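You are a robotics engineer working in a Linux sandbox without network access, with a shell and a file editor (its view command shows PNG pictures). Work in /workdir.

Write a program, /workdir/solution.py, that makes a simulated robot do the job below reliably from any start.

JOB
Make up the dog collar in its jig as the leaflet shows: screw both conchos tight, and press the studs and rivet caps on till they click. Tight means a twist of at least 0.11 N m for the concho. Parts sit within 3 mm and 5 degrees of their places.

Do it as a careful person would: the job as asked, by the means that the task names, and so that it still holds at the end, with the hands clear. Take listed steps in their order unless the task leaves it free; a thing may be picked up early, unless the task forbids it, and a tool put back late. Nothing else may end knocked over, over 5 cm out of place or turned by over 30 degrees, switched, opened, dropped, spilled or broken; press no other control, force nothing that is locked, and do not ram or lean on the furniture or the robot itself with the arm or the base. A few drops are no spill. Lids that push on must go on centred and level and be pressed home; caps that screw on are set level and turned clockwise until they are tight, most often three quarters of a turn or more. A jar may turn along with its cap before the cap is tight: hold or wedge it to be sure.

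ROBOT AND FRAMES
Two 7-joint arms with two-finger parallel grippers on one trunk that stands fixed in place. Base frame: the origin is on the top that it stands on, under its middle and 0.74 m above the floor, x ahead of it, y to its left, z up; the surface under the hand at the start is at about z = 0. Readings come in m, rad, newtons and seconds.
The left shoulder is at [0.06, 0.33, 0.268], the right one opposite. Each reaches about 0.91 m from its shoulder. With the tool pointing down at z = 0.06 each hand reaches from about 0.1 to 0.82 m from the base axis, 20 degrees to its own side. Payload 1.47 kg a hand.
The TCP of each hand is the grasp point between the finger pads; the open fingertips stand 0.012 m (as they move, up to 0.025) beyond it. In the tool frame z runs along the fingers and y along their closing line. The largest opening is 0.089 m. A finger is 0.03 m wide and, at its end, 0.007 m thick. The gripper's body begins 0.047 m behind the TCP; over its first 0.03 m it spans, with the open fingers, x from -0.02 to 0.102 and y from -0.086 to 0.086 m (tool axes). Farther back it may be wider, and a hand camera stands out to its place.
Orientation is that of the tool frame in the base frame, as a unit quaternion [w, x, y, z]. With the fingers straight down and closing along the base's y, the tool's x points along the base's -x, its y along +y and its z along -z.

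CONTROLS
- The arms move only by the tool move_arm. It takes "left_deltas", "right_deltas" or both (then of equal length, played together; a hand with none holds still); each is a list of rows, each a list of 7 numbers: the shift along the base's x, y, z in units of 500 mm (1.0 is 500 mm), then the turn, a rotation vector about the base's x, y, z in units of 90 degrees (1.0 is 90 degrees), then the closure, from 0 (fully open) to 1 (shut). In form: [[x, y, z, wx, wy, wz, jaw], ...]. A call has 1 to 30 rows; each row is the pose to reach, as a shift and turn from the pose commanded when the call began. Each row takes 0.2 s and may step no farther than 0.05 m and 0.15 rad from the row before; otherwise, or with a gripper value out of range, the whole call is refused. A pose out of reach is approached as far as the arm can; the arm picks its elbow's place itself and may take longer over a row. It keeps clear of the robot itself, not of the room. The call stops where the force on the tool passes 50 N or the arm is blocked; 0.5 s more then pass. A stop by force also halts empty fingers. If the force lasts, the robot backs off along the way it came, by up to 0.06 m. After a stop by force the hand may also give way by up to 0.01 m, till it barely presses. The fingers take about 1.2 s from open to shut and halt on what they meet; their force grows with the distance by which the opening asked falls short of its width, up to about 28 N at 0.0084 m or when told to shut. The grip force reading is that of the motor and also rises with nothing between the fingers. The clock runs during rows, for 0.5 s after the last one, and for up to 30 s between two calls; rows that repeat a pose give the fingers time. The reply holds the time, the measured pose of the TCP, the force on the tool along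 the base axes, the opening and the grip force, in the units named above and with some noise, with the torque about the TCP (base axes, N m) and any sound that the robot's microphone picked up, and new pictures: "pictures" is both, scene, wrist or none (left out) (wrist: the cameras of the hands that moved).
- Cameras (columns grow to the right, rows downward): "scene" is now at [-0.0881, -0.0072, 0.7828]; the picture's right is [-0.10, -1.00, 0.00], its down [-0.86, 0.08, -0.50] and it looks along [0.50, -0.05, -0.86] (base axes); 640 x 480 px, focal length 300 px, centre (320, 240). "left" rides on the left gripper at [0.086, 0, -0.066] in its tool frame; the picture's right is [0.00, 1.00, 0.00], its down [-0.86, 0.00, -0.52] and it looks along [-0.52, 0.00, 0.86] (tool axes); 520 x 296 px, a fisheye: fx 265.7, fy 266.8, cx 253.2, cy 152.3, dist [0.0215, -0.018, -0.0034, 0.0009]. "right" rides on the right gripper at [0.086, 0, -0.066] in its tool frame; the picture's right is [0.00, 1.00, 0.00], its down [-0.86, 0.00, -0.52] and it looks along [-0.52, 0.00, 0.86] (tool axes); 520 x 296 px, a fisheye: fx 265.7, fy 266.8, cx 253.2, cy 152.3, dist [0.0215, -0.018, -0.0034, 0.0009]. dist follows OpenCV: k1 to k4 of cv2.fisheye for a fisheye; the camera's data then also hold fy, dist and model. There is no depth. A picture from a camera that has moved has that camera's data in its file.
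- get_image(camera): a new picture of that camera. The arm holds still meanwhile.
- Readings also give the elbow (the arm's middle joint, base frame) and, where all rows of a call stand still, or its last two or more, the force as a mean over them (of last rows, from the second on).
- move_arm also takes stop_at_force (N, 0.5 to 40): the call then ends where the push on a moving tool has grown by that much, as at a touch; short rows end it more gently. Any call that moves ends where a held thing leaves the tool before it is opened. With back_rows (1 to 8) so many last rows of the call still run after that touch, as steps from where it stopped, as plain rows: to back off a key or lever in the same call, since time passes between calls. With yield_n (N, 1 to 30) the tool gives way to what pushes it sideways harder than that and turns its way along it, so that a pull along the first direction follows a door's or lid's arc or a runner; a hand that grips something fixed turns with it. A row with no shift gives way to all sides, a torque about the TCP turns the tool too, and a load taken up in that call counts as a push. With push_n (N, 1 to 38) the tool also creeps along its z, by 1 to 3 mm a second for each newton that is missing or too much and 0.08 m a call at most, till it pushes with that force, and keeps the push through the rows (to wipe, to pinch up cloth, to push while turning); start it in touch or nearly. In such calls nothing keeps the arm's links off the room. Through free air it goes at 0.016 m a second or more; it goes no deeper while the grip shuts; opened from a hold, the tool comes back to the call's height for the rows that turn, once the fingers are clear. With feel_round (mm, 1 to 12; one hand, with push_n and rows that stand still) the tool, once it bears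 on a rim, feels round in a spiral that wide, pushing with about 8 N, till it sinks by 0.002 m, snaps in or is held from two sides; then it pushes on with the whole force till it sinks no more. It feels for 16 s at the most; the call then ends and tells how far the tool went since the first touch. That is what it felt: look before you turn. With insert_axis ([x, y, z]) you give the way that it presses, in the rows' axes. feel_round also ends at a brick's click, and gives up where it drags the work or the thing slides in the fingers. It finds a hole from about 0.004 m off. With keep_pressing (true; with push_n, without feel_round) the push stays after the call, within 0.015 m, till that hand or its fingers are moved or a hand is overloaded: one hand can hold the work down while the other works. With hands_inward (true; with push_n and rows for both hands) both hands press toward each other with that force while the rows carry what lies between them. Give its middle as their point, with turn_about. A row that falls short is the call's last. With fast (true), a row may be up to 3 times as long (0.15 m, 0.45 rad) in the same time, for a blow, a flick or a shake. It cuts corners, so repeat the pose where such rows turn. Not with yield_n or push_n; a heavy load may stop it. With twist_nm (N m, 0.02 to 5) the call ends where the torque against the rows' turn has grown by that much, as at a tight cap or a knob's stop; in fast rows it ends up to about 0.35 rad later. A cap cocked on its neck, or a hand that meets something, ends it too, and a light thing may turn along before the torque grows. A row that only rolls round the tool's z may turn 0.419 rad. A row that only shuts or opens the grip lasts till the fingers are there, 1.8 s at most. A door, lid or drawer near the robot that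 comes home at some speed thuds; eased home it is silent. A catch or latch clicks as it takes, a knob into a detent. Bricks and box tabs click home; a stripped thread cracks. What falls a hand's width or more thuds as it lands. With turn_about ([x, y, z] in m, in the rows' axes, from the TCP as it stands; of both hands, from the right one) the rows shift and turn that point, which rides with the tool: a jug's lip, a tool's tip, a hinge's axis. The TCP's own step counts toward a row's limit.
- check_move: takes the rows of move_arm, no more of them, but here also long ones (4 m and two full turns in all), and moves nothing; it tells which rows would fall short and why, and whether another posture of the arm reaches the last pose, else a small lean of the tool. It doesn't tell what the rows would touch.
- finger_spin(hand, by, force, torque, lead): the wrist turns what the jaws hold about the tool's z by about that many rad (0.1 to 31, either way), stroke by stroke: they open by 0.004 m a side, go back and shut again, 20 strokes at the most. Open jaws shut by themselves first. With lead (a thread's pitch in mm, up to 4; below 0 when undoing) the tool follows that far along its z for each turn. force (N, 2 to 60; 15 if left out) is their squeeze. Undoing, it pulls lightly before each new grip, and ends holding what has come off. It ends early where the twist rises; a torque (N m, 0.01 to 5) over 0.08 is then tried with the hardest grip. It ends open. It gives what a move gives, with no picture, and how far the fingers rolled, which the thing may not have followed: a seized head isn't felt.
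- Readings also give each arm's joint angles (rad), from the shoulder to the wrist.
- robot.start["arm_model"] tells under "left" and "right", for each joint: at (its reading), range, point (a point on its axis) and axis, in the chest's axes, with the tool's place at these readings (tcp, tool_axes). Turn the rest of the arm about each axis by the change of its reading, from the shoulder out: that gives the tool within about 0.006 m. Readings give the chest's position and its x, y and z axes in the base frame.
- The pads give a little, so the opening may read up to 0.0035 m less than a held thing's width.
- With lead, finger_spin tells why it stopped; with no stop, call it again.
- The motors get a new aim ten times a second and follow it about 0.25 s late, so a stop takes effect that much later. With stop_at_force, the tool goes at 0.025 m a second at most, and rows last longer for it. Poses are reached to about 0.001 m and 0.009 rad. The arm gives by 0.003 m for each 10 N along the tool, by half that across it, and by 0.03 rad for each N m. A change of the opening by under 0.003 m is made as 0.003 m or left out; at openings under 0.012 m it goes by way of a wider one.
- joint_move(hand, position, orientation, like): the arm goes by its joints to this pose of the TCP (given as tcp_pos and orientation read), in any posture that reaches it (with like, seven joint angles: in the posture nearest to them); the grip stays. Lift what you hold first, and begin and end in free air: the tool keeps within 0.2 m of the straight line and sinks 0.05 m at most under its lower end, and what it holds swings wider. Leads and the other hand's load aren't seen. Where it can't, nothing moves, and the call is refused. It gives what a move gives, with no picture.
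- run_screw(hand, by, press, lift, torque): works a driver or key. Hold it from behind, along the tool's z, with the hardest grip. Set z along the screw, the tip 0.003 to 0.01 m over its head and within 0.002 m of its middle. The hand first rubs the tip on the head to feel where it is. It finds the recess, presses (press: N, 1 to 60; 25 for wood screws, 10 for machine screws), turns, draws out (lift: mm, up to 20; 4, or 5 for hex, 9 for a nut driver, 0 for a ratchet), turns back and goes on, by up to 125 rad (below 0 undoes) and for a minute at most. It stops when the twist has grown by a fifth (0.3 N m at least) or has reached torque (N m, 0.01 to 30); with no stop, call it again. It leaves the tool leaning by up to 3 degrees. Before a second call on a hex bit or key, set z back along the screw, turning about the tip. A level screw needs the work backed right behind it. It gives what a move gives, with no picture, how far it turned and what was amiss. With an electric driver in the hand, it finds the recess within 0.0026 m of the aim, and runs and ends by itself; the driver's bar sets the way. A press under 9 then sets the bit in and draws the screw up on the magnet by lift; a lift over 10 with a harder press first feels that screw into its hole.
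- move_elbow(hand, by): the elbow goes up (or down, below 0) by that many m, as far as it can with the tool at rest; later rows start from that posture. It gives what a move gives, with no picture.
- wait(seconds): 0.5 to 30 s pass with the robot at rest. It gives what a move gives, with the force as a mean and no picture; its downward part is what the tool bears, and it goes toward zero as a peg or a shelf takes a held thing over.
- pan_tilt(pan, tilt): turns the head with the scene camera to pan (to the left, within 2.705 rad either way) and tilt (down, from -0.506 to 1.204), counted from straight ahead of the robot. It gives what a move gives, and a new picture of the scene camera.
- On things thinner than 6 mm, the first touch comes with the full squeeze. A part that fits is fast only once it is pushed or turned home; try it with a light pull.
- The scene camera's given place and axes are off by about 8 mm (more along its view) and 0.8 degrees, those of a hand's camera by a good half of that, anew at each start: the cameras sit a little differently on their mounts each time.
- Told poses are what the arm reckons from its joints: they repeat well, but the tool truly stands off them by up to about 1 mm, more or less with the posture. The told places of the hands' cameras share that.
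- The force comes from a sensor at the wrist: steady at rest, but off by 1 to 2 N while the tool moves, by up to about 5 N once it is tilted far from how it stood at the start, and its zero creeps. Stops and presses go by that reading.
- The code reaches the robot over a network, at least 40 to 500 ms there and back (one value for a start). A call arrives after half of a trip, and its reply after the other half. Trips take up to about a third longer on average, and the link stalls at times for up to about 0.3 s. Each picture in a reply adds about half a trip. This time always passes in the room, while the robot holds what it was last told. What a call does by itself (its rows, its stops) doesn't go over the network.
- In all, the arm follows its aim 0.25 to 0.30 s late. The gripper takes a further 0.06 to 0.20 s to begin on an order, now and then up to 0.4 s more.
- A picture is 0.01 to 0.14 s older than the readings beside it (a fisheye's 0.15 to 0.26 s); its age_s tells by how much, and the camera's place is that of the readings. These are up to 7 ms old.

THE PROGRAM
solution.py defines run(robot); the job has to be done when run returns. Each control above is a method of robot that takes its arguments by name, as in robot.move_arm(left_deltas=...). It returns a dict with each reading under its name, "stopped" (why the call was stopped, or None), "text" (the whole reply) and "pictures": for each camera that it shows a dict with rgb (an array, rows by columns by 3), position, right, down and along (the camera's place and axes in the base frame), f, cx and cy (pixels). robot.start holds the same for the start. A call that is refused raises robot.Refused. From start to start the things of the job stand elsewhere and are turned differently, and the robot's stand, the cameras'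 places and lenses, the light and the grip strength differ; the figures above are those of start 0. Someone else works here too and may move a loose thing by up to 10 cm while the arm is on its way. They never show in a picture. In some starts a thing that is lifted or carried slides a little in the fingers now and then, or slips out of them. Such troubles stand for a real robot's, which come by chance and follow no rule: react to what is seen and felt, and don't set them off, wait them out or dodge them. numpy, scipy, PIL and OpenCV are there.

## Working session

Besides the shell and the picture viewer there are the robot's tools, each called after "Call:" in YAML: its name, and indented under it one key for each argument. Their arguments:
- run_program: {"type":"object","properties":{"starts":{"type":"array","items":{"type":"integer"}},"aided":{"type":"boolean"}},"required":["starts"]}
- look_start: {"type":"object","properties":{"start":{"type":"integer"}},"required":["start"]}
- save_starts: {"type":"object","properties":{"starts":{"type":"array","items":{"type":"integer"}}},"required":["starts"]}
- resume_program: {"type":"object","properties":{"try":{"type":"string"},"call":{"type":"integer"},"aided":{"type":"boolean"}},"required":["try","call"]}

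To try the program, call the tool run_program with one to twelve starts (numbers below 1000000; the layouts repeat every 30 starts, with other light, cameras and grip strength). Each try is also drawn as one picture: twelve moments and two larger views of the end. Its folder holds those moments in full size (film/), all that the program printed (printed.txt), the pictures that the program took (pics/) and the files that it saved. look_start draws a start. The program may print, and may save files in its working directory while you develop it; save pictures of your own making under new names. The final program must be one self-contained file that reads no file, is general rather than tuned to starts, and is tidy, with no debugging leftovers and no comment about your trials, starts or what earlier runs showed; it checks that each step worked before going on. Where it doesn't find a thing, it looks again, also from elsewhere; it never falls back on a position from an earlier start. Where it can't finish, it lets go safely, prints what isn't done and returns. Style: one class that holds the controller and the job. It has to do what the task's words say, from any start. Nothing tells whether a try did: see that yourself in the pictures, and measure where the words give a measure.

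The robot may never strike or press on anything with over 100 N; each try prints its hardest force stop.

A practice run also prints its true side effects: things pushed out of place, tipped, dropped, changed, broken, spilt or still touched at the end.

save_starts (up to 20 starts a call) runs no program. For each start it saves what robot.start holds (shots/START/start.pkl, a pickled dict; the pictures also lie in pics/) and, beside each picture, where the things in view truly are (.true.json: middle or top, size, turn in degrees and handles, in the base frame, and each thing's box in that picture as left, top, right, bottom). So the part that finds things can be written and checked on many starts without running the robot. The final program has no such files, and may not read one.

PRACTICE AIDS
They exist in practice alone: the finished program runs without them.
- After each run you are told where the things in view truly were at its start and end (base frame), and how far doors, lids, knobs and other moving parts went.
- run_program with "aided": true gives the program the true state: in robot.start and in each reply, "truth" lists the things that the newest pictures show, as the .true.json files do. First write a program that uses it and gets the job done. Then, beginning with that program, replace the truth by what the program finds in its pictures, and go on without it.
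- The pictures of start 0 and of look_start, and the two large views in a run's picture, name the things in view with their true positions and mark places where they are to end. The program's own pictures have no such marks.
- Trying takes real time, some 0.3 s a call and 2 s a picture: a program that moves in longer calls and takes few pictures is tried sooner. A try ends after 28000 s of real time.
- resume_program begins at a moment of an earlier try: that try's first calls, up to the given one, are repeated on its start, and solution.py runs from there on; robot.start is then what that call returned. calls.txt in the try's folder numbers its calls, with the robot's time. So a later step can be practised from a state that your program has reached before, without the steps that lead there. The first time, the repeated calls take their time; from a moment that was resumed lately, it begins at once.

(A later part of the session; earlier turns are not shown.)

```bash
cd /workdir; cat dev/vision.py
```

```text
from types import SimpleNamespace
from motion import *

CAMERA_OFFSET = np.array([0.0, -39.4, -101.6])
CAMERA_AXES = np.array([[0, 1, 0], [-0.8559, 0, -0.5172], [-0.5172, 0, 0.8559]]).T
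BOARD_TOP = 12.0
HOLES = np.array([166, 134, 96, 58, 24, -24, -58, -96, -134, -166.0])
TINTS = {'board': (-0.3, 0.24, 0.16), 'mat': (-0.16, -0.18, 0.1), 'paper': (0.06, -0.08, 0.1),
         'strap': (0.43, -0.62, 0.16), 'brass': (0.25, -1.1, 0.4), 'rosette': (0.88, -0.12, 0.3),
         'tab': (0.27, -0.16, 0.14), 'turquoise': (-0.8, -0.05, 0.3), 'steel': (0.08, -0.05, 0.11)}
MIXES = {'bright': (1, 0, 0), 'dark': (0, -0.5, -0.5), 'red': (1, -1, 0), 'blue': (0, -1, 1)}


def polyline(corners, z, step):
    """Short segments (n, 2, 3) along a line through corners."""
    points = [np.linspace(a, b, int(np.ceil(np.hypot(*np.subtract(b, a)) / step)) + 1)
              for a, b in zip(corners, corners[1:])]
    pairs = np.vstack([np.stack([run[:-1], run[1:]], 1) for run in points])
    return np.insert(pairs, 2, z, axis=2)


def rectangle(x, y, half_x, half_y, z, step=6.0):
    return polyline(np.array([[1, 1], [-1, 1], [-1, -1], [1, -1], [1, 1]]) * [half_x, half_y] + [x, y], z, step)


def circle(x, y, radius, z, count=12):
    angles = np.linspace(0, 2 * np.pi, count + 1)
    radius /= np.cos(np.pi / count)
    return polyline(np.c_[x + radius * np.cos(angles), y + radius * np.sin(angles)], z, np.inf if 0 else 1e9)


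def hole(y, radius=2.75):
    return circle(0, y, radius, 0, 8)[:, ::-1]


def placed(points, poses):
    """Points of a flat model at a stack of poses (x, y, z, yaw)."""
    poses = np.asarray(poses, float).reshape(np.shape(poses)[:-1] + (1,) * (np.ndim(points) - 1) + (4,))
    x, y, z = np.moveaxis(np.asarray(points, float), -1, 0)
    cos, sin = np.cos(poses[..., 3]), np.sin(poses[..., 3])
    return np.stack([x * cos - y * sin, x * sin + y * cos, z + 0 * cos], -1) + poses[..., :3]


def project(view, points):
    """Pixels of base-frame points, as complex numbers."""
    x, y, z = np.moveaxis(((points - view.origin) @ view.axes).astype(np.float32), -1, 0)
    radius = np.hypot(x, y) + 1e-6
    angle = np.arctan2(radius, z)
    if view.dist is None:
        bent = np.tan(np.minimum(angle, 1.5))
    else:
        bent = angle * np.polyval(view.dist, np.minimum(angle * angle, 2.5))
    return (x * bent / radius * view.fx + view.cx) + 1j * (y * bent / radius * view.fy + view.cy)


def sample(image, pixels):
    """The image at these pixels; zero outside it."""
    flat = np.resize(pixels.astype(np.complex64), (-(-pixels.size // 1024), 1024))
    values = cv2.remap(image, flat.view(np.float32).reshape(-1, 1024, 2), None, cv2.INTER_LINEAR)
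    return values.reshape(-1, *image.shape[2:])[:pixels.size].reshape(pixels.shape + image.shape[2:])


def smooth(image, blur):
    return cv2.GaussianBlur(image, (0, 0), blur)


def chroma(rgb):
    return np.log((rgb[..., [0, 2]] + 2) / (rgb[..., [1]] + 2))


def likeness(rgb, tint):
    """From 0 to 1: how close colours are to a tint."""
    *centre, spread = TINTS[tint]
    return np.exp(-np.sum((chroma(rgb) - np.float32(centre)) ** 2, -1) / (2 * spread ** 2))


def edges(view, tone, blur):
    """Edges at twice the picture's size, evened out in contrast, with the clear area as third plane.

    With a tone they are its gradient; without one, colour edges of either sign, their angle doubled.
    """
    if (tone, blur) not in view.cache:
        rgb = cv2.resize(view.rgb, None, fx=2, fy=2, interpolation=cv2.INTER_CUBIC).clip(0)
        if tone in TINTS:
            planes = 100 * likeness(smooth(rgb, 2), tone)[..., None]
        elif tone:
            planes = rgb @ np.float32(MIXES[tone])[:, None]
        else:
            planes = rgb @ np.float32([[0.33, CH, 0], [0.33, -CH, CH], [0.33, 0, -CH]])
        planes = smooth(planes, 2 * blur)
        slope = (cv2.Sobel(planes, -1, 1, 0) + 1j * cv2.Sobel(planes, -1, 0, 1)) * (blur + 0.6) / 4
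        if not tone:
            slope = np.sum(slope ** 2, -1)
            slope /= np.sqrt(np.abs(slope)) + 1e-6
        level = np.sqrt(smooth(np.abs(slope) ** 2, 4 + 2 * blur)) + FLOOR + 0.02 * smooth(rgb[..., 1], 8)
        clear = cv2.resize(view.clear, None, fx=2, fy=2)
        slope *= clear / level
        view.cache[tone, blur] = np.dstack([slope.real, slope.imag, clear])
    return view.cache[tone, blur]
CH=1.0; FLOOR=1.0

def match(view, segments, weights, tone, blur):
    """How much edge a view shows along segments (..., n, 2, 3), and how much of them it can see."""
    ends = project(view, segments)
    along = ends[..., 1] - ends[..., 0]
    across = -1j * along / (np.abs(along) + 1e-6)
    across = across if tone else across ** 2
    found = sample(edges(view, tone, blur), ends.sum(-1) + 0.5 + 0.5j)
    response = found[..., 0] * across.real + found[..., 1] * across.imag
    return np.sum(weights * response, -1), np.sum(weights * found[..., 2], -1)


def climb(score, start, spread, rounds=12, count=120):
    """The parameters near start that score best, by a cross-entropy search."""
    random = np.random.default_rng(0)
    middle, shape = np.array(start, float), np.diag(spread)
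    weights = np.log(count // 5 + 0.5) - np.log(np.arange(count // 5) + 1)
    weights /= weights.sum()
    for _ in range(rounds):
        steps = random.standard_normal((count, len(shape))) @ shape
        best = steps[np.argsort(-score(middle + steps))[:len(weights)]]
        middle += weights @ best
        shape = np.linalg.qr(np.vstack([0.3 * shape, np.sqrt(weights)[:, None] * best]), 'r')
    return middle


def make_view(picture, hand=None, tcp=None, opening=None):
    left, _, right = np.linalg.svd(np.array([picture['right'], picture['down'], picture['along']]).T)
    view = SimpleNamespace(
        hand=hand, rgb=picture['rgb'].astype(np.float32), cache={}, axes=left @ right,
        origin=np.array(picture['position']) * 1000, clear=np.ones(picture['rgb'].shape[:2], np.float32),
        fx=picture['f'], fy=picture.get('fy', picture['f']), cx=picture['cx'], cy=picture['cy'],
        dist=np.float32([*picture['dist'][::-1], 1]) if 'dist' in picture else None)
    if hand:
        view.tcp, view.tool, view.opening = tcp, view.axes @ CAMERA_AXES.T, opening
        aim_view(view, np.zeros(6))
    return view


def aim_view(view, mount):
    """Place a hand's view by the error of its camera's mount, and blank out the fingers."""
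    told = view.tool @ CAMERA_AXES
    view.origin, view.axes = view.tcp + told @ (CAMERA_OFFSET + mount[:3]), told @ rotation(mount[3:])
    end, half = fingertip(view.opening), view.opening / 2
    finger = np.vstack([lattice([-16, 16], [half - 1, half + 9], [end + 1]),
                        lattice([-16, 16], [half - 1, half + 24], [end - 42])])
    view.clear[:], view.cache = 1, {}
    for side in (1, -1):
        pixels = project(view, view.tcp + (finger * [1, side, 1]) @ view.tool.T)
        cv2.fillConvexPoly(view.clear, cv2.convexHull(np.c_[pixels.real, pixels.imag].round().astype(np.int32)), 0)
    view.clear[:] = cv2.erode(view.clear, np.ones((3, 3)), borderValue=0)


# Rings of the turned parts, bore first: height from the middle, radius, weight as a crease, weight as a spot.
PROFILES = {
    'stud': [(-9, 3, 0, 1), (-9, 6.8, 0.7, 0), (-2.5, 6.8, 0.4, 0), (-1, 6.8, 0, 0), (9, 1.4, 0, 2)],
    'cap': [(-6, 3, 0, 1.5), (-6, 6.3, 0.7, 0), (0.5, 6.3, 0.3, 0), (2.5, 6.1, 0, 0), (4.6, 4.4, 0, 0), (5.9, 1.6, 0, 0)],
    'concho': [(-7, 3.2, 0, 1.5), (-7, 12.5, 0.7, 0), (1.7, 12.5, 0.7, 0), (3.8, 6.6, 1, 0), (6.6, 3, 0, 0)],
    'spool': [(-22, 18.5, 0, 0), (22, 18.5, 1, 0), (22, 7, 1, 0)]}
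RESTING_TILTS = {'stud': (0, 90, 119), 'cap': (0, 89), 'concho': (0, 90, 164, 180), 'spool': (0,)}


def unit(vectors):
    return vectors / (np.linalg.norm(vectors, axis=-1, keepdims=True) + 1e-9)


def contour(kind, centres, axes, eye, count=16):
    """Segments and weights of the outline and rings that a stack of turned parts show to an eye."""
    height, radius, crease, spot = np.array(PROFILES[kind], float).T
    outward = unit(np.c_[np.r_[-1, -np.diff(radius), 1], np.r_[0, np.diff(height), 0]])
    sight = unit(eye - centres)
    cos = np.sum(sight * axes, -1)[:, None]
    sin = np.sqrt(1 - cos ** 2) + 1e-6
    near = (sight - cos * axes) / sin
    frames = np.stack([near, np.cross(axes, near), axes], 1)
    angles = np.linspace(0, 2 * np.pi, 2 * count + 1)
    rings = np.stack(np.broadcast_arrays(np.outer(radius, np.cos(angles[::2])) / np.cos(np.pi / count),
                                         np.outer(radius, np.sin(angles[::2])) / np.cos(np.pi / count),
                                         height[:, None]), -1)
    rings = np.stack([rings[:, :-1], rings[:, 1:]], 2).reshape(-1, 2, 3)
    facing = np.clip(0.5 + 6 * ((cos * outward[:, 0])[..., None]
                                + (sin * outward[:, 1])[..., None] * np.cos(angles[1::2])), 0, 1)
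    below, above = facing[:, :-1], facing[:, 1:]
    shown = np.abs(below - above) + below * above * crease[:, None]
    spots = np.where(height[:, None] < 0, below, above) * spot[:, None] * np.abs(cos[..., None])
    grazing = -cos * outward[1:-1, 0] / (sin * outward[1:-1, 1] + 1e-6)
    turn = np.arccos(np.clip(grazing, -1, 1))[..., None, None, None] * np.array([1, -1])[:, None, None]
    shares = np.array([[0, 1], [1, 2], [2, 3]]) / 3
    r, h = (value[:-1, None, None, None] + np.diff(value)[:, None, None, None] * shares for value in (radius, height))
    limbs = np.stack(np.broadcast_arrays(r * np.cos(turn), r * np.sin(turn), h), -1).reshape(len(cos), -1, 2, 3)
    local = np.concatenate([np.broadcast_to(rings, (len(cos), *rings.shape)), limbs], 1)
    steps = local[:, :, 1] - local[:, :, 0]
    lengths = np.hypot(steps[..., 1], steps[..., 0] * cos - steps[..., 2] * sin)
    weights = np.c_[shown.reshape(len(cos), -1), np.repeat(np.abs(grazing) < 1, 6, 1)] * lengths
    segments = (local.reshape(len(cos), -1, 3) @ frames + centres[:, None]).reshape(local.shape)
    marked = np.flatnonzero(np.repeat(spot, count))
    return (segments, weights), (segments[:, marked], spots.reshape(len(cos), -1)[:, marked] * lengths[:, marked])


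def extent(kind, axes, toward):
    """How far a turned part reaches from its middle in a direction."""
    height, radius, _, _ = np.array(PROFILES[kind], float).T
    cos = np.sum(axes * toward, -1)[..., None]
    return np.max(height * cos + radius * np.sqrt(np.maximum(1 - cos ** 2, 0)), -1)


def tilted(tilt, yaw):
    return np.stack(np.broadcast_arrays(np.sin(tilt) * np.cos(yaw), np.sin(tilt) * np.sin(yaw), np.cos(tilt)), -1)


def cover(view, outline, poses, tint, depth):
    """How much more of a tint lies inside an outline than outside, at a stack of poses."""
    if tint not in view.cache:
        view.cache[tint] = smooth(likeness(smooth(view.rgb, 0.7), tint) * view.clear, 1.0)
    inward = np.cross(UP, unit(outline[:, 1] - outline[:, 0])) * depth
    bands = outline.mean(1) + np.array([1, 0.35, -0.35, -1])[:, None, None] * inward
    return sample(view.cache[tint], project(view, placed(bands, poses))).mean(-1) @ [0.5, 0.5, -0.5, -0.5]


def scan(score, candidates):
    return np.concatenate([score(batch) for batch in np.array_split(candidates, 1 + len(candidates) // 1000)])


def sight_lines(view, pixels):
    """Base-frame directions of pixels of a hand's camera."""
    bent = (pixels.real - view.cx) / view.fx + 1j * (pixels.imag - view.cy) / view.fy
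    angle = np.abs(bent) / np.polyval(view.dist, np.abs(bent) ** 2)
    return tilted(angle, np.angle(bent)) @ view.axes.T


def round_spots(view):
    """Pixels that edges run around, the plainest first."""
    field = cv2.resize(edges(view, None, 0.4), None, fx=0.5, fy=0.5, interpolation=cv2.INTER_AREA)
    offsets = np.add.outer(1j * np.arange(-26, 27), np.arange(-26, 27))
    roundness = 0
    for radius in (2, 6, 8.5, 12, 17):
        ring = np.exp(-0.5 * ((np.abs(offsets) - radius) / (0.5 + 0.14 * radius)) ** 2)
        ring = ring / ring.sum() * np.exp(2j * np.angle(offsets)) * (1 + 0.14 * radius) * (0.7 if radius < 3 else 1)
        roundness = np.maximum(roundness, cv2.filter2D(field[..., 0], -1, ring.real) + cv2.filter2D(field[..., 1], -1, ring.imag))
    rows, columns = np.nonzero((roundness == cv2.dilate(roundness, np.ones((13, 13)))) & (roundness > THR) & (view.clear > 0))
    order = np.argsort(-roundness[rows, columns])
    return (columns + 1j * rows)[order], roundness[rows, columns][order], roundness
THR=0.25
```

```bash
cd /workdir; cat dev/cal.py; echo -------; cat dev/fitp.py; echo -------; cat dev/dv.py; echo ------; cat dev/rec.py; echo -----; cat dev/collect.py
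```

```text
import sys,time; sys.path.insert(0,'dev')
from dv import *
STRAP=np.vstack([rectangle(0,0,16.5,200,0,12)]+[hole(y) for y in HOLES])
PLATE=np.vstack([rectangle(0,0,11,36,0)]+[hole(y) for y in (24,-24)])
BLOCKS=np.vstack([rectangle(x,y,4,14,16,4) for x in (-93.5,-46.5) for y in (12,217,-213)])
M=np.vstack([BLOCKS,placed(STRAP,[83,0,25.5,0]),placed(PLATE,[8,75,23,0])])
def calibrate(views,board):
    shifts=[]
    G=lattice(np.arange(-28,29,2.),np.arange(-28,29,2.),[-8,-4,0,4,8],[0])
    for v in views[:4]:
        m=M[np.linalg.norm(placed(M[:,0],board)-v.origin,axis=1)<260]
        f=lambda P:match(v,placed(m,board+P),1.0,'bright',1.5)[0]
        k=np.argmax(f(G)); p=climb(f,G[k],[2,2,3,0.01],8); shifts.append(p)
    shifts=np.array(shifts)
    A=np.vstack([np.c_[-v.axes,np.eye(3)[:,:2]] for v in views[:4]]); x=np.linalg.lstsq(A,shifts[:,:3].ravel(),rcond=None)[0]
    x=np.r_[x[:3],0,0,0,x[3:],shifts[:,3].mean()]
    def f(X,blur):
        seg=placed(M,board+np.insert(X[:,6:],2,0,axis=1)); R=rotation(X[:,3:6]); s=0
        for v in views:
            loc=(((seg-v.origin)@v.axes).reshape(len(X),-1,3)-X[:,None,:3])@R
            s=s+match(v,(loc@v.axes.T+v.origin).reshape(seg.shape),1.0,'bright',blur)[0]
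        return s
    x=climb(lambda X:f(X,1.5),x,[1.5]*3+[.01]*3+[1.5,1.5,.005],20)
    x=climb(lambda X:f(X,0.5),x,[.5]*3+[.003]*3+[.3,.3,.002],25)
    return x,f(x[None],0.5)[0]
CAL={}
rng=np.random.default_rng(1)
for run in RUNS:
    D=load(run); b=board_truth(D)
    for h in HANDS:
        views=[mv(v) for v in D['views'] if v['tag'] in('cal','survey') and v['cam']==h][:7]
        t=time.time(); e=np.r_[rng.uniform(-15,15,2),0,rng.uniform(-.015,.015)]
        x,s=calibrate(views,b+e); x[6:]+=e[[0,1,3]]
        print(run[-2:],h[0],x[:3],(x[3:6]*1000).round(1),x[6:8],(x[8]*1000).round(1),'%.0f %.1fs'%(s,time.time()-t)); CAL[run,h]=x
pickle.dump(CAL,open('dev/cal.pkl','wb'))
-------
import sys,time; sys.path.insert(0,'/workdir/dev')
from dv import *
BETA=0.25; LAM=4; GP=2
def part_score(kind,views,poses,blur,count=16):
    axes=unit(poses[:,3:]); total=0
    for v in views:
        outline,spots=contour(kind,poses[:,:3],axes,v.origin,count)
        total=total+np.array(match(v,*outline,None,blur))+(match(v,*spots,'bright',blur) if spots[1].size else 0)
    found,seen=total
    return (found-BETA*seen)/len(views),found/(seen+1e-6)
def fit_part(kind,views,guess,reach,grounds,K=5):
    rest=np.radians(RESTING_TILTS[kind])
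    tilts=np.r_[rest,np.radians({'stud':[45,150],'cap':[45,135,180],'concho':[33,60,130],'spool':[]}[kind])]
    axes=np.vstack([tilted(t,np.linspace(0,2*np.pi,1+int(18*np.sin(t)),endpoint=False)) for t in tilts])
    steps=np.arange(-reach,reach+1,2.)
    G=lattice(guess[0]+steps,guess[1]+steps,grounds,np.arange(len(axes))); A=axes[G[:,3].astype(int)]
    poses=np.c_[G[:,:2],G[:,2]+extent(kind,A,-UP),A]
    def f(P,blur,count=16):
        a=unit(P[:,3:]); low=P[:,2]-extent(kind,a,-UP)
        off=np.abs(low[:,None]-grounds).min(1); lean=np.abs(np.arccos(a[:,2:])-rest).min(1)
        return part_score(kind,views,P,blur,count)[0]-GP*np.maximum(off-0.5,0)**2-LAM*np.minimum(lean/0.15,1)-20*(np.linalg.norm(P[:,3:],axis=1)-1)**2
    s=np.concatenate([f(c,1.0,10) for c in np.array_split(poses,1+len(poses)//1000)])
    R=[]
    for _ in range(K):
        x=poses[np.argmax(s)]; s[(A@x[3:]>0.85)&(np.linalg.norm(poses[:,:3]-x[:3],axis=1)<5)]=-np.inf
        x=climb(lambda P:f(P,0.6),x,[1,1,.5,.1,.1,.06],7,50); R.append((f(x[None],0.4)[0],x))
    R.sort(key=lambda r:-r[0]); x=climb(lambda P:f(P,0.4),R[0][1],[.3,.3,.3,.04,.04,.04],7,80); x[3:]=unit(x[3:])
    other=[r[0] for r in R if unit(r[1][3:])@x[3:]<0.85]
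    return x,part_score(kind,views,x[None],0.4)[1][0],(other[0]/R[0][0] if other else 0)
if __name__=='__main__':
    S=pickle.load(open('dev/parts.pkl','rb')); rng=np.random.default_rng(0); use=sys.argv[1]
    if len(sys.argv)>2: exec(sys.argv[2])
    ims=[]; t0=time.time()
    for p in S:
        vs=[v for v in p.views if v.tag[-1] in use]
        d=np.abs(p.c[:2]-p.board[:2])-[117.5,330]
        grounds=[12.]*(d.max()<8)*1 if 0 else ([12.] if d.max()<-14 else [0.] if d.max()>6 else [0.,12.])
        p.y,p.q,p.r=fit_part(p.kind,vs,p.c[:2]+rng.uniform(-3,3,2),4,np.array(grounds))
        te=np.degrees(np.arccos(p.y[5]))-p.t['tilt']; ae=np.degrees(np.arccos(np.clip(p.y[3:]@p.x[3:],-1,1)))
        if abs(te)>10 or ae>12 or np.linalg.norm((p.y-p.x)[:2])>1.2 or p.r>0.85:
            print(p.run[-2:],p.i,p.kind,p.t['tilt'],'te %.0f ae %.0f'%(te,ae),p.y[:3]-p.c,'q %.2f r %.2f'%(p.q,p.r),len(vs))
            row=[]
            for v in p.views:
                seg,w=contour(p.kind,p.y[None,:3],p.y[None,3:],v.origin)[0]; im=draw(v,seg[0],w[0]>0.25,scale=3,mask=False); c=project(v,p.y[:3])*3
                row.append(cv2.getRectSubPix(im,(150,150),(float(c.real),float(c.imag))))
            im=np.hstack(row); cv2.putText(im,f"{p.run[-2:]} {p.i} {p.t['tilt']} {np.degrees(np.arccos(p.y[5])):.0f} q{p.q:.2f}",(2,12),0,0.45,(0,255,255),1); ims.append(im)
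        for v in p.views: v.cache={}
    if ims: mont(ims,f'view/a_{use}.png',3,1)
    for k in('stud','cap','concho'):
        E=np.array([np.r_[p.y[:3]-p.c,np.degrees(np.arccos(p.y[5]))-p.t['tilt'],p.q,p.r] for p in S if p.kind==k]); print(k,len(E),E.mean(0),E.std(0),E.min(0),E.max(0))
    print((time.time()-t0)/len(S))
    if use=='abcd':
        for p in S: p.x=p.y
        pickle.dump(S,open('dev/parts.pkl','wb'))
-------
"""dev helpers"""
from data import *
from vision import *
import vision
from mont import mont
RUNS=['011_start59']+[f'012_start{s}' for s in (30,32,33,34,37,40,42,46,47,51,57,58)]
def mv(v):
    h=v['cam']
    if h=='scene': w=make_view(v['pic'])
    else: w=make_view(v['pic'],h,np.array(v['state'][h+'_tcp_pos'])*1000,v['state'][h+'_width']*1000)
    w.tag=v['tag']; w.truth=v['truth']; return w
def board_truth(D): return np.r_[np.array([t['centre'] for t in D['views'][0]['truth'] if t['name']=='tan face strap'][0][:2])*1000-[83,0],0,0]
def draw(view,segs=None,w=None,scale=2,im=None,col=(0,255,255),mask=True):
    if im is None:
        im=cv2.resize(view.rgb[...,::-1].clip(0,255).astype(np.uint8),None,fx=scale,fy=scale,interpolation=cv2.INTER_CUBIC)
        if mask:
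            cs,_=cv2.findContours(cv2.resize(view.clear,None,fx=scale,fy=scale).round().astype(np.uint8),cv2.RETR_LIST,cv2.CHAIN_APPROX_NONE); cv2.drawContours(im,cs,-1,(0,0,255),1)
    if segs is not None:
        e=(project(view,segs)+0.5+0.5j)*scale-0.5-0.5j
        for k,(a,b) in enumerate(e):
            if w is None or w[k]>0.01:
                if abs(a)<5000 and abs(b)<5000: cv2.line(im,(int(a.real*16),int(a.imag*16)),(int(b.real*16),int(b.imag*16)),col,1,cv2.LINE_AA,4)
    return im
def tent_truth(D):
    for v in [dict(truth=D['start_truth'])]+D['views']:
        for t in v['truth']:
            if 'leaflet' in t['name']: return np.r_[np.array(t['centre'][:2])*1000,0,np.radians(t['yaw']+90)]
    return np.r_[600.,0,0,0]
------
import pickle, time, numpy as np
class Rec:
    """dev only: records every call and reply"""
    def __init__(s,r):
        s._r=r; s.start=r.start; s.Refused=r.Refused; s.f=open('rec.pkl','wb'); s.n=0; s.truth=r.start.get('truth')
        pickle.dump(('start',{},r.start),s.f)
    def __getattr__(s,name):
        fn=getattr(s._r,name)
        def call(**kw):
            try: o=fn(**kw)
            except s.Refused as e:
                pickle.dump((name,kw,{'refused':str(e)}),s.f); s.f.flush(); raise
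            s.n+=1
            if o.get('truth'): s.truth=o['truth']
            pickle.dump((name,kw,o),s.f); s.f.flush()
            return o
        return call
def load(path):
    out=[]
    with open(path,'rb') as f:
        while True:
            try: out.append(pickle.load(f))
            except EOFError: return out
-----
import sys,pickle,traceback; sys.path.insert(0,'/workdir/dev')
from motion import *
SMALL=('rivet cap','concho','cone stud')
class Collect(Motion):
    def __init__(s,r):
        super().__init__(r); s.things={}; s.views=[]; s.tent=None; s.f=open('log.txt','w'); s.note(r.start); s.rng=np.random.default_rng(int(abs(r.start['left_tcp_pos'][0]*1e4)))
        s.hist=[]
    def log(s,*a): print(*a,file=s.f); s.f.flush()
    def note(s,o):
        for t in o.get('truth') or []:
            if 'leaflet' in t['name']: s.tent=t
    def obstacles(s):
        O=[(0,0,0,2000,2000,0,0),(60,330,0,0,0,60,330),(60,-330,0,0,0,60,330),(40,0,0,0,0,55,800)]
        if s.tent:
            x,y,_=np.array(s.tent['centre'])*1000; a=np.radians(s.tent['yaw'])
            O+=[(x,y,a,210,80*(1-k/12),0,265*(k+1)/12) for k in range(12)]
        if s.busy_board is not None: O.append((*s.busy_board,0,117,330,0,28)); O.append((s.busy_board[0]+81,s.busy_board[1]+278,0,14,3,0,52))
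        return O
    busy_board=None
    def keep(s,tag,cam,o):
        P=dict(o['pictures'][cam]); P['rgb']=cv2.imencode('.png',P['rgb'])[1]
        s.views.append(dict(tag=tag,cam=cam,pic=P,state={k:v for k,v in o.items() if k not in('pictures','truth','text')},truth=o.get('truth'))); s.note(o)
    def shot(s,tag,h,p,A,opening=None,near=False):
        try:
            if near: s.move(h,p,A,opening,hold=1,pictures='wrist')
            else:
                s.travel(h,p,A); s.move(h,opening=opening,hold=0 if opening is None else 1,pictures='wrist')
        except Setback as e:
            s.log(tag,h,np.round(p),'setback',e); return
        s.keep(tag,h,s.state); s.log(tag,h,np.round(p),s.state['time'],np.round(s.joints(h),2),np.round(s.pose(h)[0]-p,1),s.state['stopped'] or '')
    def run(s):
        s.start_truth=s.robot.start['truth']
        s.clear_view()
        o=s.robot.pan_tilt(pan=0.0,tilt=1.1); s.state=o; s.keep('scene','scene',o); s.scene_truth=T=o['truth']
        c=np.array([t['centre'] for t in T if t['name']=='tan face strap'][0])*1000-[83,0,0]; s.busy_board=c[:2]
        parts=[t for t in T if t['name'] in SMALL]; s.log('parts',len(parts))
        for h,sg in (('right',-1),('left',1)):
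            P=np.array([c[0]+25,c[1]+sg*20,150.]); b=np.arctan2(*(P-s.shoulder(h))[1::-1])
            js=[-2.5,-0.9,0.7,2.3]
            if s.joints(h)[6]*sg<0: js=js[::-1]
            for j in js: s.shot('cal',h,P,tool_axes(b+j),FULL_OPENING)
            hd=-sg*np.pi/2
            for k,d in enumerate((30,170,310,450)): s.shot('survey',h,np.array([c[0]+70,c[1]+sg*(d-40),150.]),tool_axes(hd))
            for i,t in enumerate(parts):
                p=np.array(t['centre'])*1000
                if (p[1]-c[1])*sg<0: continue
                z=12 if p[2]>15 else 0
                H=s.rng.permutation(24)*np.pi/12; A=[tool_axes(a) for a in H]
                def feas(off,zz,op):
                    Ps=[at_height(p,z+zz)+a@off for a in A]; q,cost=s.postures(h,Ps,A)
                    return (cost<1)&(s.gap(Ps,A,op,s.obstacles())>6),q
                for ox in (-30,0,20,40):
                    ok,q=feas([max(ox,0),0,0],85,50); ok&=feas([ox,45,0],85,50)[0]&feas([ox,-45,0],85,50)[0]
                    if ok.any(): break
                ok2,_=feas([0,0,0],68,30)
                if not ok.any(): s.log('no look',t); continue
                k=np.flatnonzero(ok)[:3]; k=k[np.argmin(np.abs(q[k,6]-s.joints(h)[6]))]
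                s.shot(f'part{i}a',h,at_height(p,z+85)+A[k]@[ox,45,0],A[k],50)
                s.shot(f'part{i}b',h,at_height(p,z+85)+A[k]@[ox,-45,0],A[k],near=True)
                s.shot(f'part{i}c',h,at_height(p,z+85)+A[k]@[max(ox,0),0,0],A[k],near=True)
                if ok2.any():
                    kk=np.flatnonzero(ok2); k=kk[np.argmin(np.abs(np.abs(q[kk,6]-q[k,6])-1.5))]
                    s.shot(f'part{i}d',h,at_height(p,z+68),A[k],38 if t['name']=='concho' else 28)
        s.park(s.busy); o=s.robot.pan_tilt(pan=0.0,tilt=1.1); s.keep('scene','scene',o)
def run(robot):
    c=Collect(robot)
    try: c.run()
    except Exception: c.log(traceback.format_exc()); print('failed')
    pickle.dump(dict(views=c.views,start_truth=c.start_truth),open('data.pkl','wb'))
```

```bash
cd /workdir; cat dev/t4.py; echo ------; cat dev/data.py; echo -----; cat dev/prep.py; echo ----; cat dev/mont.py; cat solution.py
```

```text
import sys,pickle,traceback; sys.path.insert(0,'/workdir/dev')
from motion import *
from types import SimpleNamespace as NS
from collect import Collect
KIND={'rivet cap':'cap','concho':'concho','cone stud':'stud'}
PROFILES={'stud':[(-9,7),(-2.5,7),(9,1.5)],'cap':[(-6,6.5),(0,6.5),(4,4.6),(6,1)],'concho':[(-7,12.5),(2,12.5),(7,3)]}
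GRIP={'stud':-5.7,'cap':-3,'concho':-3}
def extent(kind,axis,toward):
    h,r=np.array(PROFILES[kind],float).T
    c=np.sum(axis*toward,-1)[...,None]
    return (h*c+r*np.sqrt(np.maximum(1-c*c,0))).max(-1)
def mk(t):
    ti,y=np.radians([t['tilt'],t['yaw']])
    return NS(kind=KIND[t['name']],centre=np.array(t['centre'])*1000,axis=np.sin(ti)*direction(y)+np.cos(ti)*UP,t=t)
class T(Collect):
    parts=[]
    def obstacles(s,skip=None):
        O=[(0,0,0,2000,2000,0,0),(60,330,0,0,0,60,330),(60,-330,0,0,0,60,330),(40,0,0,0,0,55,800)]
        if s.tent:
            x,y,_=np.array(s.tent['centre'])*1000; a=np.radians(s.tent['yaw'])
            O+=[(x,y,a,210,80*(1-k/12),0,265*(k+1)/12) for k in range(12)]
        if s.busy_board is not None:
            bx,by=s.busy_board
            for x,y,l,w,r,t in [(0,0,117.5,330,0,12),(-70,0,28,300,0,17),(-70,12,0,166,3,29),(83,0,17,200,0,26),(83,120,24,4,0,22),(83,-120,24,4,0,22),(8,75,17,36,0,23),(8,-100,0,0,18,24),(8,-160,0,0,18,24),(81,262,11,20,0,25),(81,278,14,3,0,52),(-100,-425,0,0,19,44),(-30,-425,0,0,19,44),(40,-425,0,0,19,44),(-45,-560,65,85,0,42)]:
                O.append((bx+x,by+y,0,l,w,r,t))
        for p in s.parts:
            if p is not skip and p is not s.held: O.append((*p.centre[:2],0,0,0,13 if p.kind=='concho' else 9,p.centre[2]+extent(p.kind,p.axis,UP)))
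        return O
    held=None
    def plan(s,part,maxlean):
        grip=part.centre+part.axis*GRIP[part.kind]; w=2*PROFILES[part.kind][0][1]
        yaw=np.arctan2(part.axis[1],part.axis[0])
        G=lattice([yaw,yaw+np.pi],np.radians(np.arange(-30,31,5)),np.arange(-11,12,2),[3,4,5,6,7.5,9,11])
        A=np.array([tool_axes(a,b) for a,b in G[:,:2]])
        seat=np.c_[G[:,2],0*G[:,2],fingertip(w)-G[:,3]]
        P=grip-np.einsum('nij,nj->ni',A,seat)
        O=s.obstacles(part)
        gap=np.minimum(s.gap(P,A,w,O),s.gap(P,A,w+9,O))
        at=np.einsum('nji,j->ni',A,part.axis); ct=seat-at*GRIP[part.kind]
        phi=np.arctan2(at[:,0],-at[:,2])
        L=np.where(phi>-1.0,np.clip(phi,-0.4,maxlean),G[:,1])
        down=np.c_[-np.sin(L),0*L,np.cos(L)]
        low=np.sum(ct*down,1)+extent(part.kind,at,down); fin=15*np.abs(np.sin(L))+fingertip(w)*np.cos(L)
        drop=np.maximum(fin+0.8-low,0)
        res=np.degrees(np.abs(phi-L))
        cost=np.maximum(res-20,0)*0.5+0.05*res+2*drop+3*np.maximum(5-G[:,3],0)+2*np.maximum(np.abs(G[:,2])-9,0)+4*np.maximum(5.5-gap,0)+3*np.abs(G[:,1])
        cost[gap<2]=np.inf
        k=np.argsort(cost)[:60]; k=k[np.isfinite(cost[k])]
        best=None
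        for h in HANDS:
            q,c=s.postures(h,P[k],A[k]); c=c*3+cost[k]+(h!=s.busy)
            j=np.argmin(c)
            if best is None or c[j]<best[0]: best=(c[j],h,k[j],q[j])
        c,h,k,q=best
        s.log('plan',part.kind,part.t['tilt'],h,'cost %.1f'%c,'lean',np.degrees(G[k,1]).round(),'ox,d',G[k,2:],'gap %.1f'%gap[k],'L %.0f res %.0f drop %.1f'%(np.degrees(L[k]),res[k],drop[k]),np.round(q,2))
        return NS(hand=h,P=P[k],A=A[k],q=q,w=w,L=L[k],ct=ct[k],at=at[k],height=max(low[k],fin[k]+0.8))
    def stage(s,g):
        bx,by=s.busy_board
        G=lattice(bx+np.array([-20,5,30]),by+np.arange(-60,31,15),np.arange(24)*np.pi/12)
        A=np.array([tool_axes(a,g.L) for a in G[:,2]]); P=np.c_[G[:,:2],0*G[:,0]]-A@g.ct; P[:,2]=12+g.height
        O=s.obstacles()
        room=clearance(np.c_[G[:,:2],0*G[:,0]][:,None],np.zeros(1),O[:1][:0]+[o for o in O if o[6]>13])
        gap=s.gap(P+4*UP,A,g.w+16,O)
        k=np.flatnonzero((gap>6)&(room>25)); k=k[np.argsort(-np.minimum(room[k],40)-np.minimum(gap[k],15))][:150]
        q,c=s.postures(g.hand,P[k],A[k]); ok=np.isfinite(c)
        c[ok]+=np.where(s.arm_gap(g.hand,q[ok],[o for o in O if o[6]>30 or o[6]==0])>8,0,np.inf)+0.3*np.abs(q[ok]-s.joints(g.hand)).max(1)-0.05*np.minimum(room[k][ok],40)
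        j=np.argmin(c); s.log(' stage',G[k[j],:2]-[bx,by],np.degrees(G[k[j],2]).round(),'c %.2f gap %.1f room %.0f'%(c[j],gap[k[j]],room[k[j]]),np.round(q[j],2),len(k),ok.sum())
        return P[k[j]],A[k[j]],q[j],G[k[j]]
    def near(s,kind,c):
        T=[mk(t) for t in s.state['truth'] if KIND.get(t['name'])==kind]
        return min(T,key=lambda p:np.linalg.norm(p.centre[:2]-c[:2]))
    def looks(s,h,c,tag,z):
        H=np.arange(24)*np.pi/12; A=np.array([tool_axes(a) for a in H])
        q,cost=s.postures(h,[at_height(c,z+75)]*24,A); k=np.argmin(cost+0.3*np.abs(q-s.joints(h)).max(1))
        s.shot(tag+'a',h,at_height(c,z+75)+A[k]@[0,45,0],A[k],50)
        s.shot(tag+'b',h,at_height(c,z+75)+A[k]@[0,-45,0],A[k],near=True)
        s.shot(tag+'c',h,at_height(c,z+75)+A[k]@[-30,0,0],A[k],near=True)
    def turn(s,part,i,maxlean):
        g=s.plan(part,maxlean); h=g.hand
        s.travel(h,g.P+45*UP,g.A,s.solve(h,[g.P+45*UP],g.A[None],[g.q])[0])
        s.move(h,g.P+14*UP,opening=g.w+9,hold=3)
        ok=s.move(h,g.P,stop_at_force=6,hold=1)
        s.log(' down',ok,np.round(s.pose(h)[0]-g.P,1),s.force(h))
        s.move(h,opening=0); s.held=part
        s.move(h,g.P+45*UP,pictures='wrist'); s.keep(f'held{i}',h,s.state)
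        n=s.near(part.kind,s.pose(h)[0]); s.log(' held w %.1f'%s.width(h),'in tool',np.round((n.centre-s.pose(h)[0])@g.A,1),'plan',np.round(g.ct,1),n.t['tilt'])
        P,A,q,spot=s.stage(g)
        s.travel(h,P+30*UP,A,s.solve(h,[P+30*UP],A[None],[q])[0])
        s.move(h,P+10*UP)
        ok=s.move(h,P,stop_at_force=4,hold=1)
        s.log(' set',ok,np.round(s.pose(h)[0]-P,1),s.force(h),np.round(s.joints(h),2),s.state['time'])
        s.move(h,opening=g.w+14,hold=3); s.held=None
        s.move(h,P+35*UP)
        s.looks(h,spot,f'turned{i}',12)
        n=s.near(part.kind,spot); d=n.centre-at_height(spot,0)
        s.log(' RESULT',n.t['tilt'],n.t['yaw'],'moved along heading %.1f across %.1f z %.0f'%(d@direction(spot[2]),d@direction(spot[2]+np.pi/2),d[2]))
        part.centre=n.centre; part.t=n.t; part.axis=n.axis
        if n.t['tilt']>20: part.axis=np.sin(np.radians(n.t['tilt']))*direction(spot[2])+np.cos(np.radians(n.t['tilt']))*UP
    def away(s,part,n):
        bx,by=s.busy_board; h=s.busy; w=2*PROFILES[part.kind][0][1]
        H=np.arange(24)*np.pi/12; A=np.array([tool_axes(a) for a in H]); P=at_height(part.centre,13+fingertip(w))
        to=at_height([bx+45,by+(-1)**n*(50+22*n)],P[2]); to[0]-=0 
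        q,cost=s.postures(h,[P]*24,A); k=np.argmin(cost+0.3*np.abs(q-s.joints(h)).max(1)+9*(s.gap([P]*24,A,w+9,s.obstacles(part))<4)+9*(np.abs(np.cos(H))>0.1))
        s.travel(h,P+40*UP,A[k]); s.move(h,P+10*UP,opening=w+9,hold=3); s.move(h,P,stop_at_force=6); s.move(h,opening=0); s.move(h,P+40*UP,pictures='wrist'); s.keep('upheld',h,s.state)
        to=at_height([bx-36,by-140+50*n],P[2])
        s.move(h,to+40*UP); s.move(h,to+8*UP); s.move(h,to,stop_at_force=5); s.move(h,opening=w+5,hold=2); s.move(h,to+60*UP)
        part.centre=at_height(to,part.centre[2])
    def run(s):
        s.start_truth=s.robot.start['truth']
        s.clear_view()
        o=s.robot.pan_tilt(pan=0.0,tilt=1.1); s.state=o; s.keep('scene','scene',o); T=o['truth']
        c=np.array([t['centre'] for t in T if t['name']=='tan face strap'][0])*1000-[83,0,0]; s.busy_board=c[:2]
        s.parts=[mk(t) for t in T if t['name'] in KIND]
        todo=sorted([p for p in s.parts if p.t['tilt']>20],key=lambda p:(p.kind=='stud',p.t['tilt']==90))[:4]
        for i,p in enumerate(todo):
            try:
                for k in range(3):
                    s.turn(p,f'{i}_{k}',np.radians(66))
                    if p.t['tilt']<20: break
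                if p.kind=='stud' and p.t['tilt']<20: s.away(p,i)
            except Setback as e: s.log('setback',e)
def run(robot):
    c=T(robot)
    try: c.run()
    except Exception: c.log(traceback.format_exc()); print('failed')
    pickle.dump(dict(views=c.views,start_truth=c.start_truth),open('data.pkl','wb'))
------
import sys,pickle,glob; sys.path.insert(0,'/workdir/dev')
import numpy as np,cv2
np.set_printoptions(precision=2,suppress=True,linewidth=200)
SMALL=('rivet cap','concho','cone stud')
def load(run):
    D=pickle.load(open(f'/workdir/runs/{run}/data.pkl','rb'))
    for v in D['views']: v['pic']['rgb']=cv2.imdecode(v['pic']['rgb'],1)
    D['parts']=[t for t in D['views'][0]['truth'] if t['name'] in SMALL]
    return D
-----
import sys,time; sys.path.insert(0,'dev')
from dv import *
KIND={'rivet cap':'cap','concho':'concho','cone stud':'stud'}
CAL=pickle.load(open('dev/cal.pkl','rb'))
def crop(v,c,half=60):
    p=project(v,c); x0=int(np.clip(p.real-half,0,520-2*half)); y0=int(np.clip(p.imag-half,0,296-2*half))
    v.rgb=v.rgb[y0:y0+2*half,x0:x0+2*half].copy(); v.clear=v.clear[y0:y0+2*half,x0:x0+2*half].copy(); v.cx-=x0; v.cy-=y0
S=[]
for run in RUNS:
    D=load(run); b=board_truth(D)
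    for i,t in enumerate(D['parts']):
        vs=[mv(v) for v in D['views'] if v['tag'][:-1]==f'part{i}']
        if not vs: continue
        T=[u for u in vs[-1].truth if u['name']==t['name']]
        u=min(T,key=lambda u:np.linalg.norm(np.subtract(u['centre'],t['centre'])))
        if np.linalg.norm(np.subtract(u['centre'],t['centre']))>0.004: print('moved',run,i); continue
        c=np.array(u['centre'])*1000
        for v in vs: aim_view(v,CAL[run,v.hand][:6]); crop(v,c); v.truth=None
        S.append(SimpleNamespace(run=run,i=i,kind=KIND[t['name']],c=c,t=u,views=vs,board=b))
pickle.dump(S,open('dev/parts.pkl','wb')); print(len(S))
----
import sys,cv2,numpy as np,os
def mont(files,out,cols=2,scale=2,crop=None):
    ims=[]
    for f in files:
        im=cv2.imread(f) if isinstance(f,str) else f.copy()
        if crop: im=im[crop[1]:crop[3],crop[0]:crop[2]]
        im=cv2.resize(im,None,fx=scale,fy=scale,interpolation=cv2.INTER_CUBIC)
        if isinstance(f,str): cv2.putText(im,os.path.basename(f)[:-4],(3,14),0,0.5,(0,255,255),1)
        ims.append(im)
    H=max(i.shape[0] for i in ims);W=max(i.shape[1] for i in ims)
    ims=[cv2.copyMakeBorder(i,0,H-i.shape[0]+2,0,W-i.shape[1]+2,cv2.BORDER_CONSTANT) for i in ims]
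    while len(ims)%cols: ims.append(np.zeros_like(ims[0]))
    cv2.imwrite(out,np.vstack([np.hstack(ims[i:i+cols]) for i in range(0,len(ims),cols)]))
if __name__=='__main__':
    out,cols,scale=sys.argv[1],int(sys.argv[2]),float(sys.argv[3])
    a=sys.argv[4:];crop=None
    if ',' in a[0]: crop=[int(v) for v in a[0].split(',')];a=a[1:]
    mont(a,out,cols,scale,crop)
import sys; sys.path.insert(0,'/workdir/dev')
from t4 import run
```

```bash
cd /workdir; ls runs; ls view | head -80; ls runs/013_start57 runs/012_start30; cat shots/0/*.true.json 2>/dev/null | head -5; ls shots/0 shots/0/pics
```

```text
002_start1
004_start0
005_start0
005_start19
005_start5
005_start7
006_start19
006_start2
006_start5
007_start18
007_start4
008_start18
009_start18
010_start18
011_start59
012_start30
012_start32
012_start33
012_start34
012_start37
012_start40
012_start42
012_start46
012_start47
012_start51
012_start57
012_start58
013_start33
013_start57
013_start59
a.png
a_ab.png
a_abcd.png
a_abd.png
a_cd.png
b.png
c.png
s1.png
scenes0.png
runs/012_start30:
calls.txt
data.pkl
film
film.png
log.txt
pics
printed.txt
solution.py

runs/013_start57:
calls.txt
data.pkl
film
film.png
log.txt
pics
printed.txt
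solution.py
shots/0:
pics
start.pkl

shots/0/pics:
000_left.json
000_left.png
000_left.true.json
000_right.json
000_right.png
000_right.true.json
000_scene.json
000_scene.png
000_scene.true.json
```

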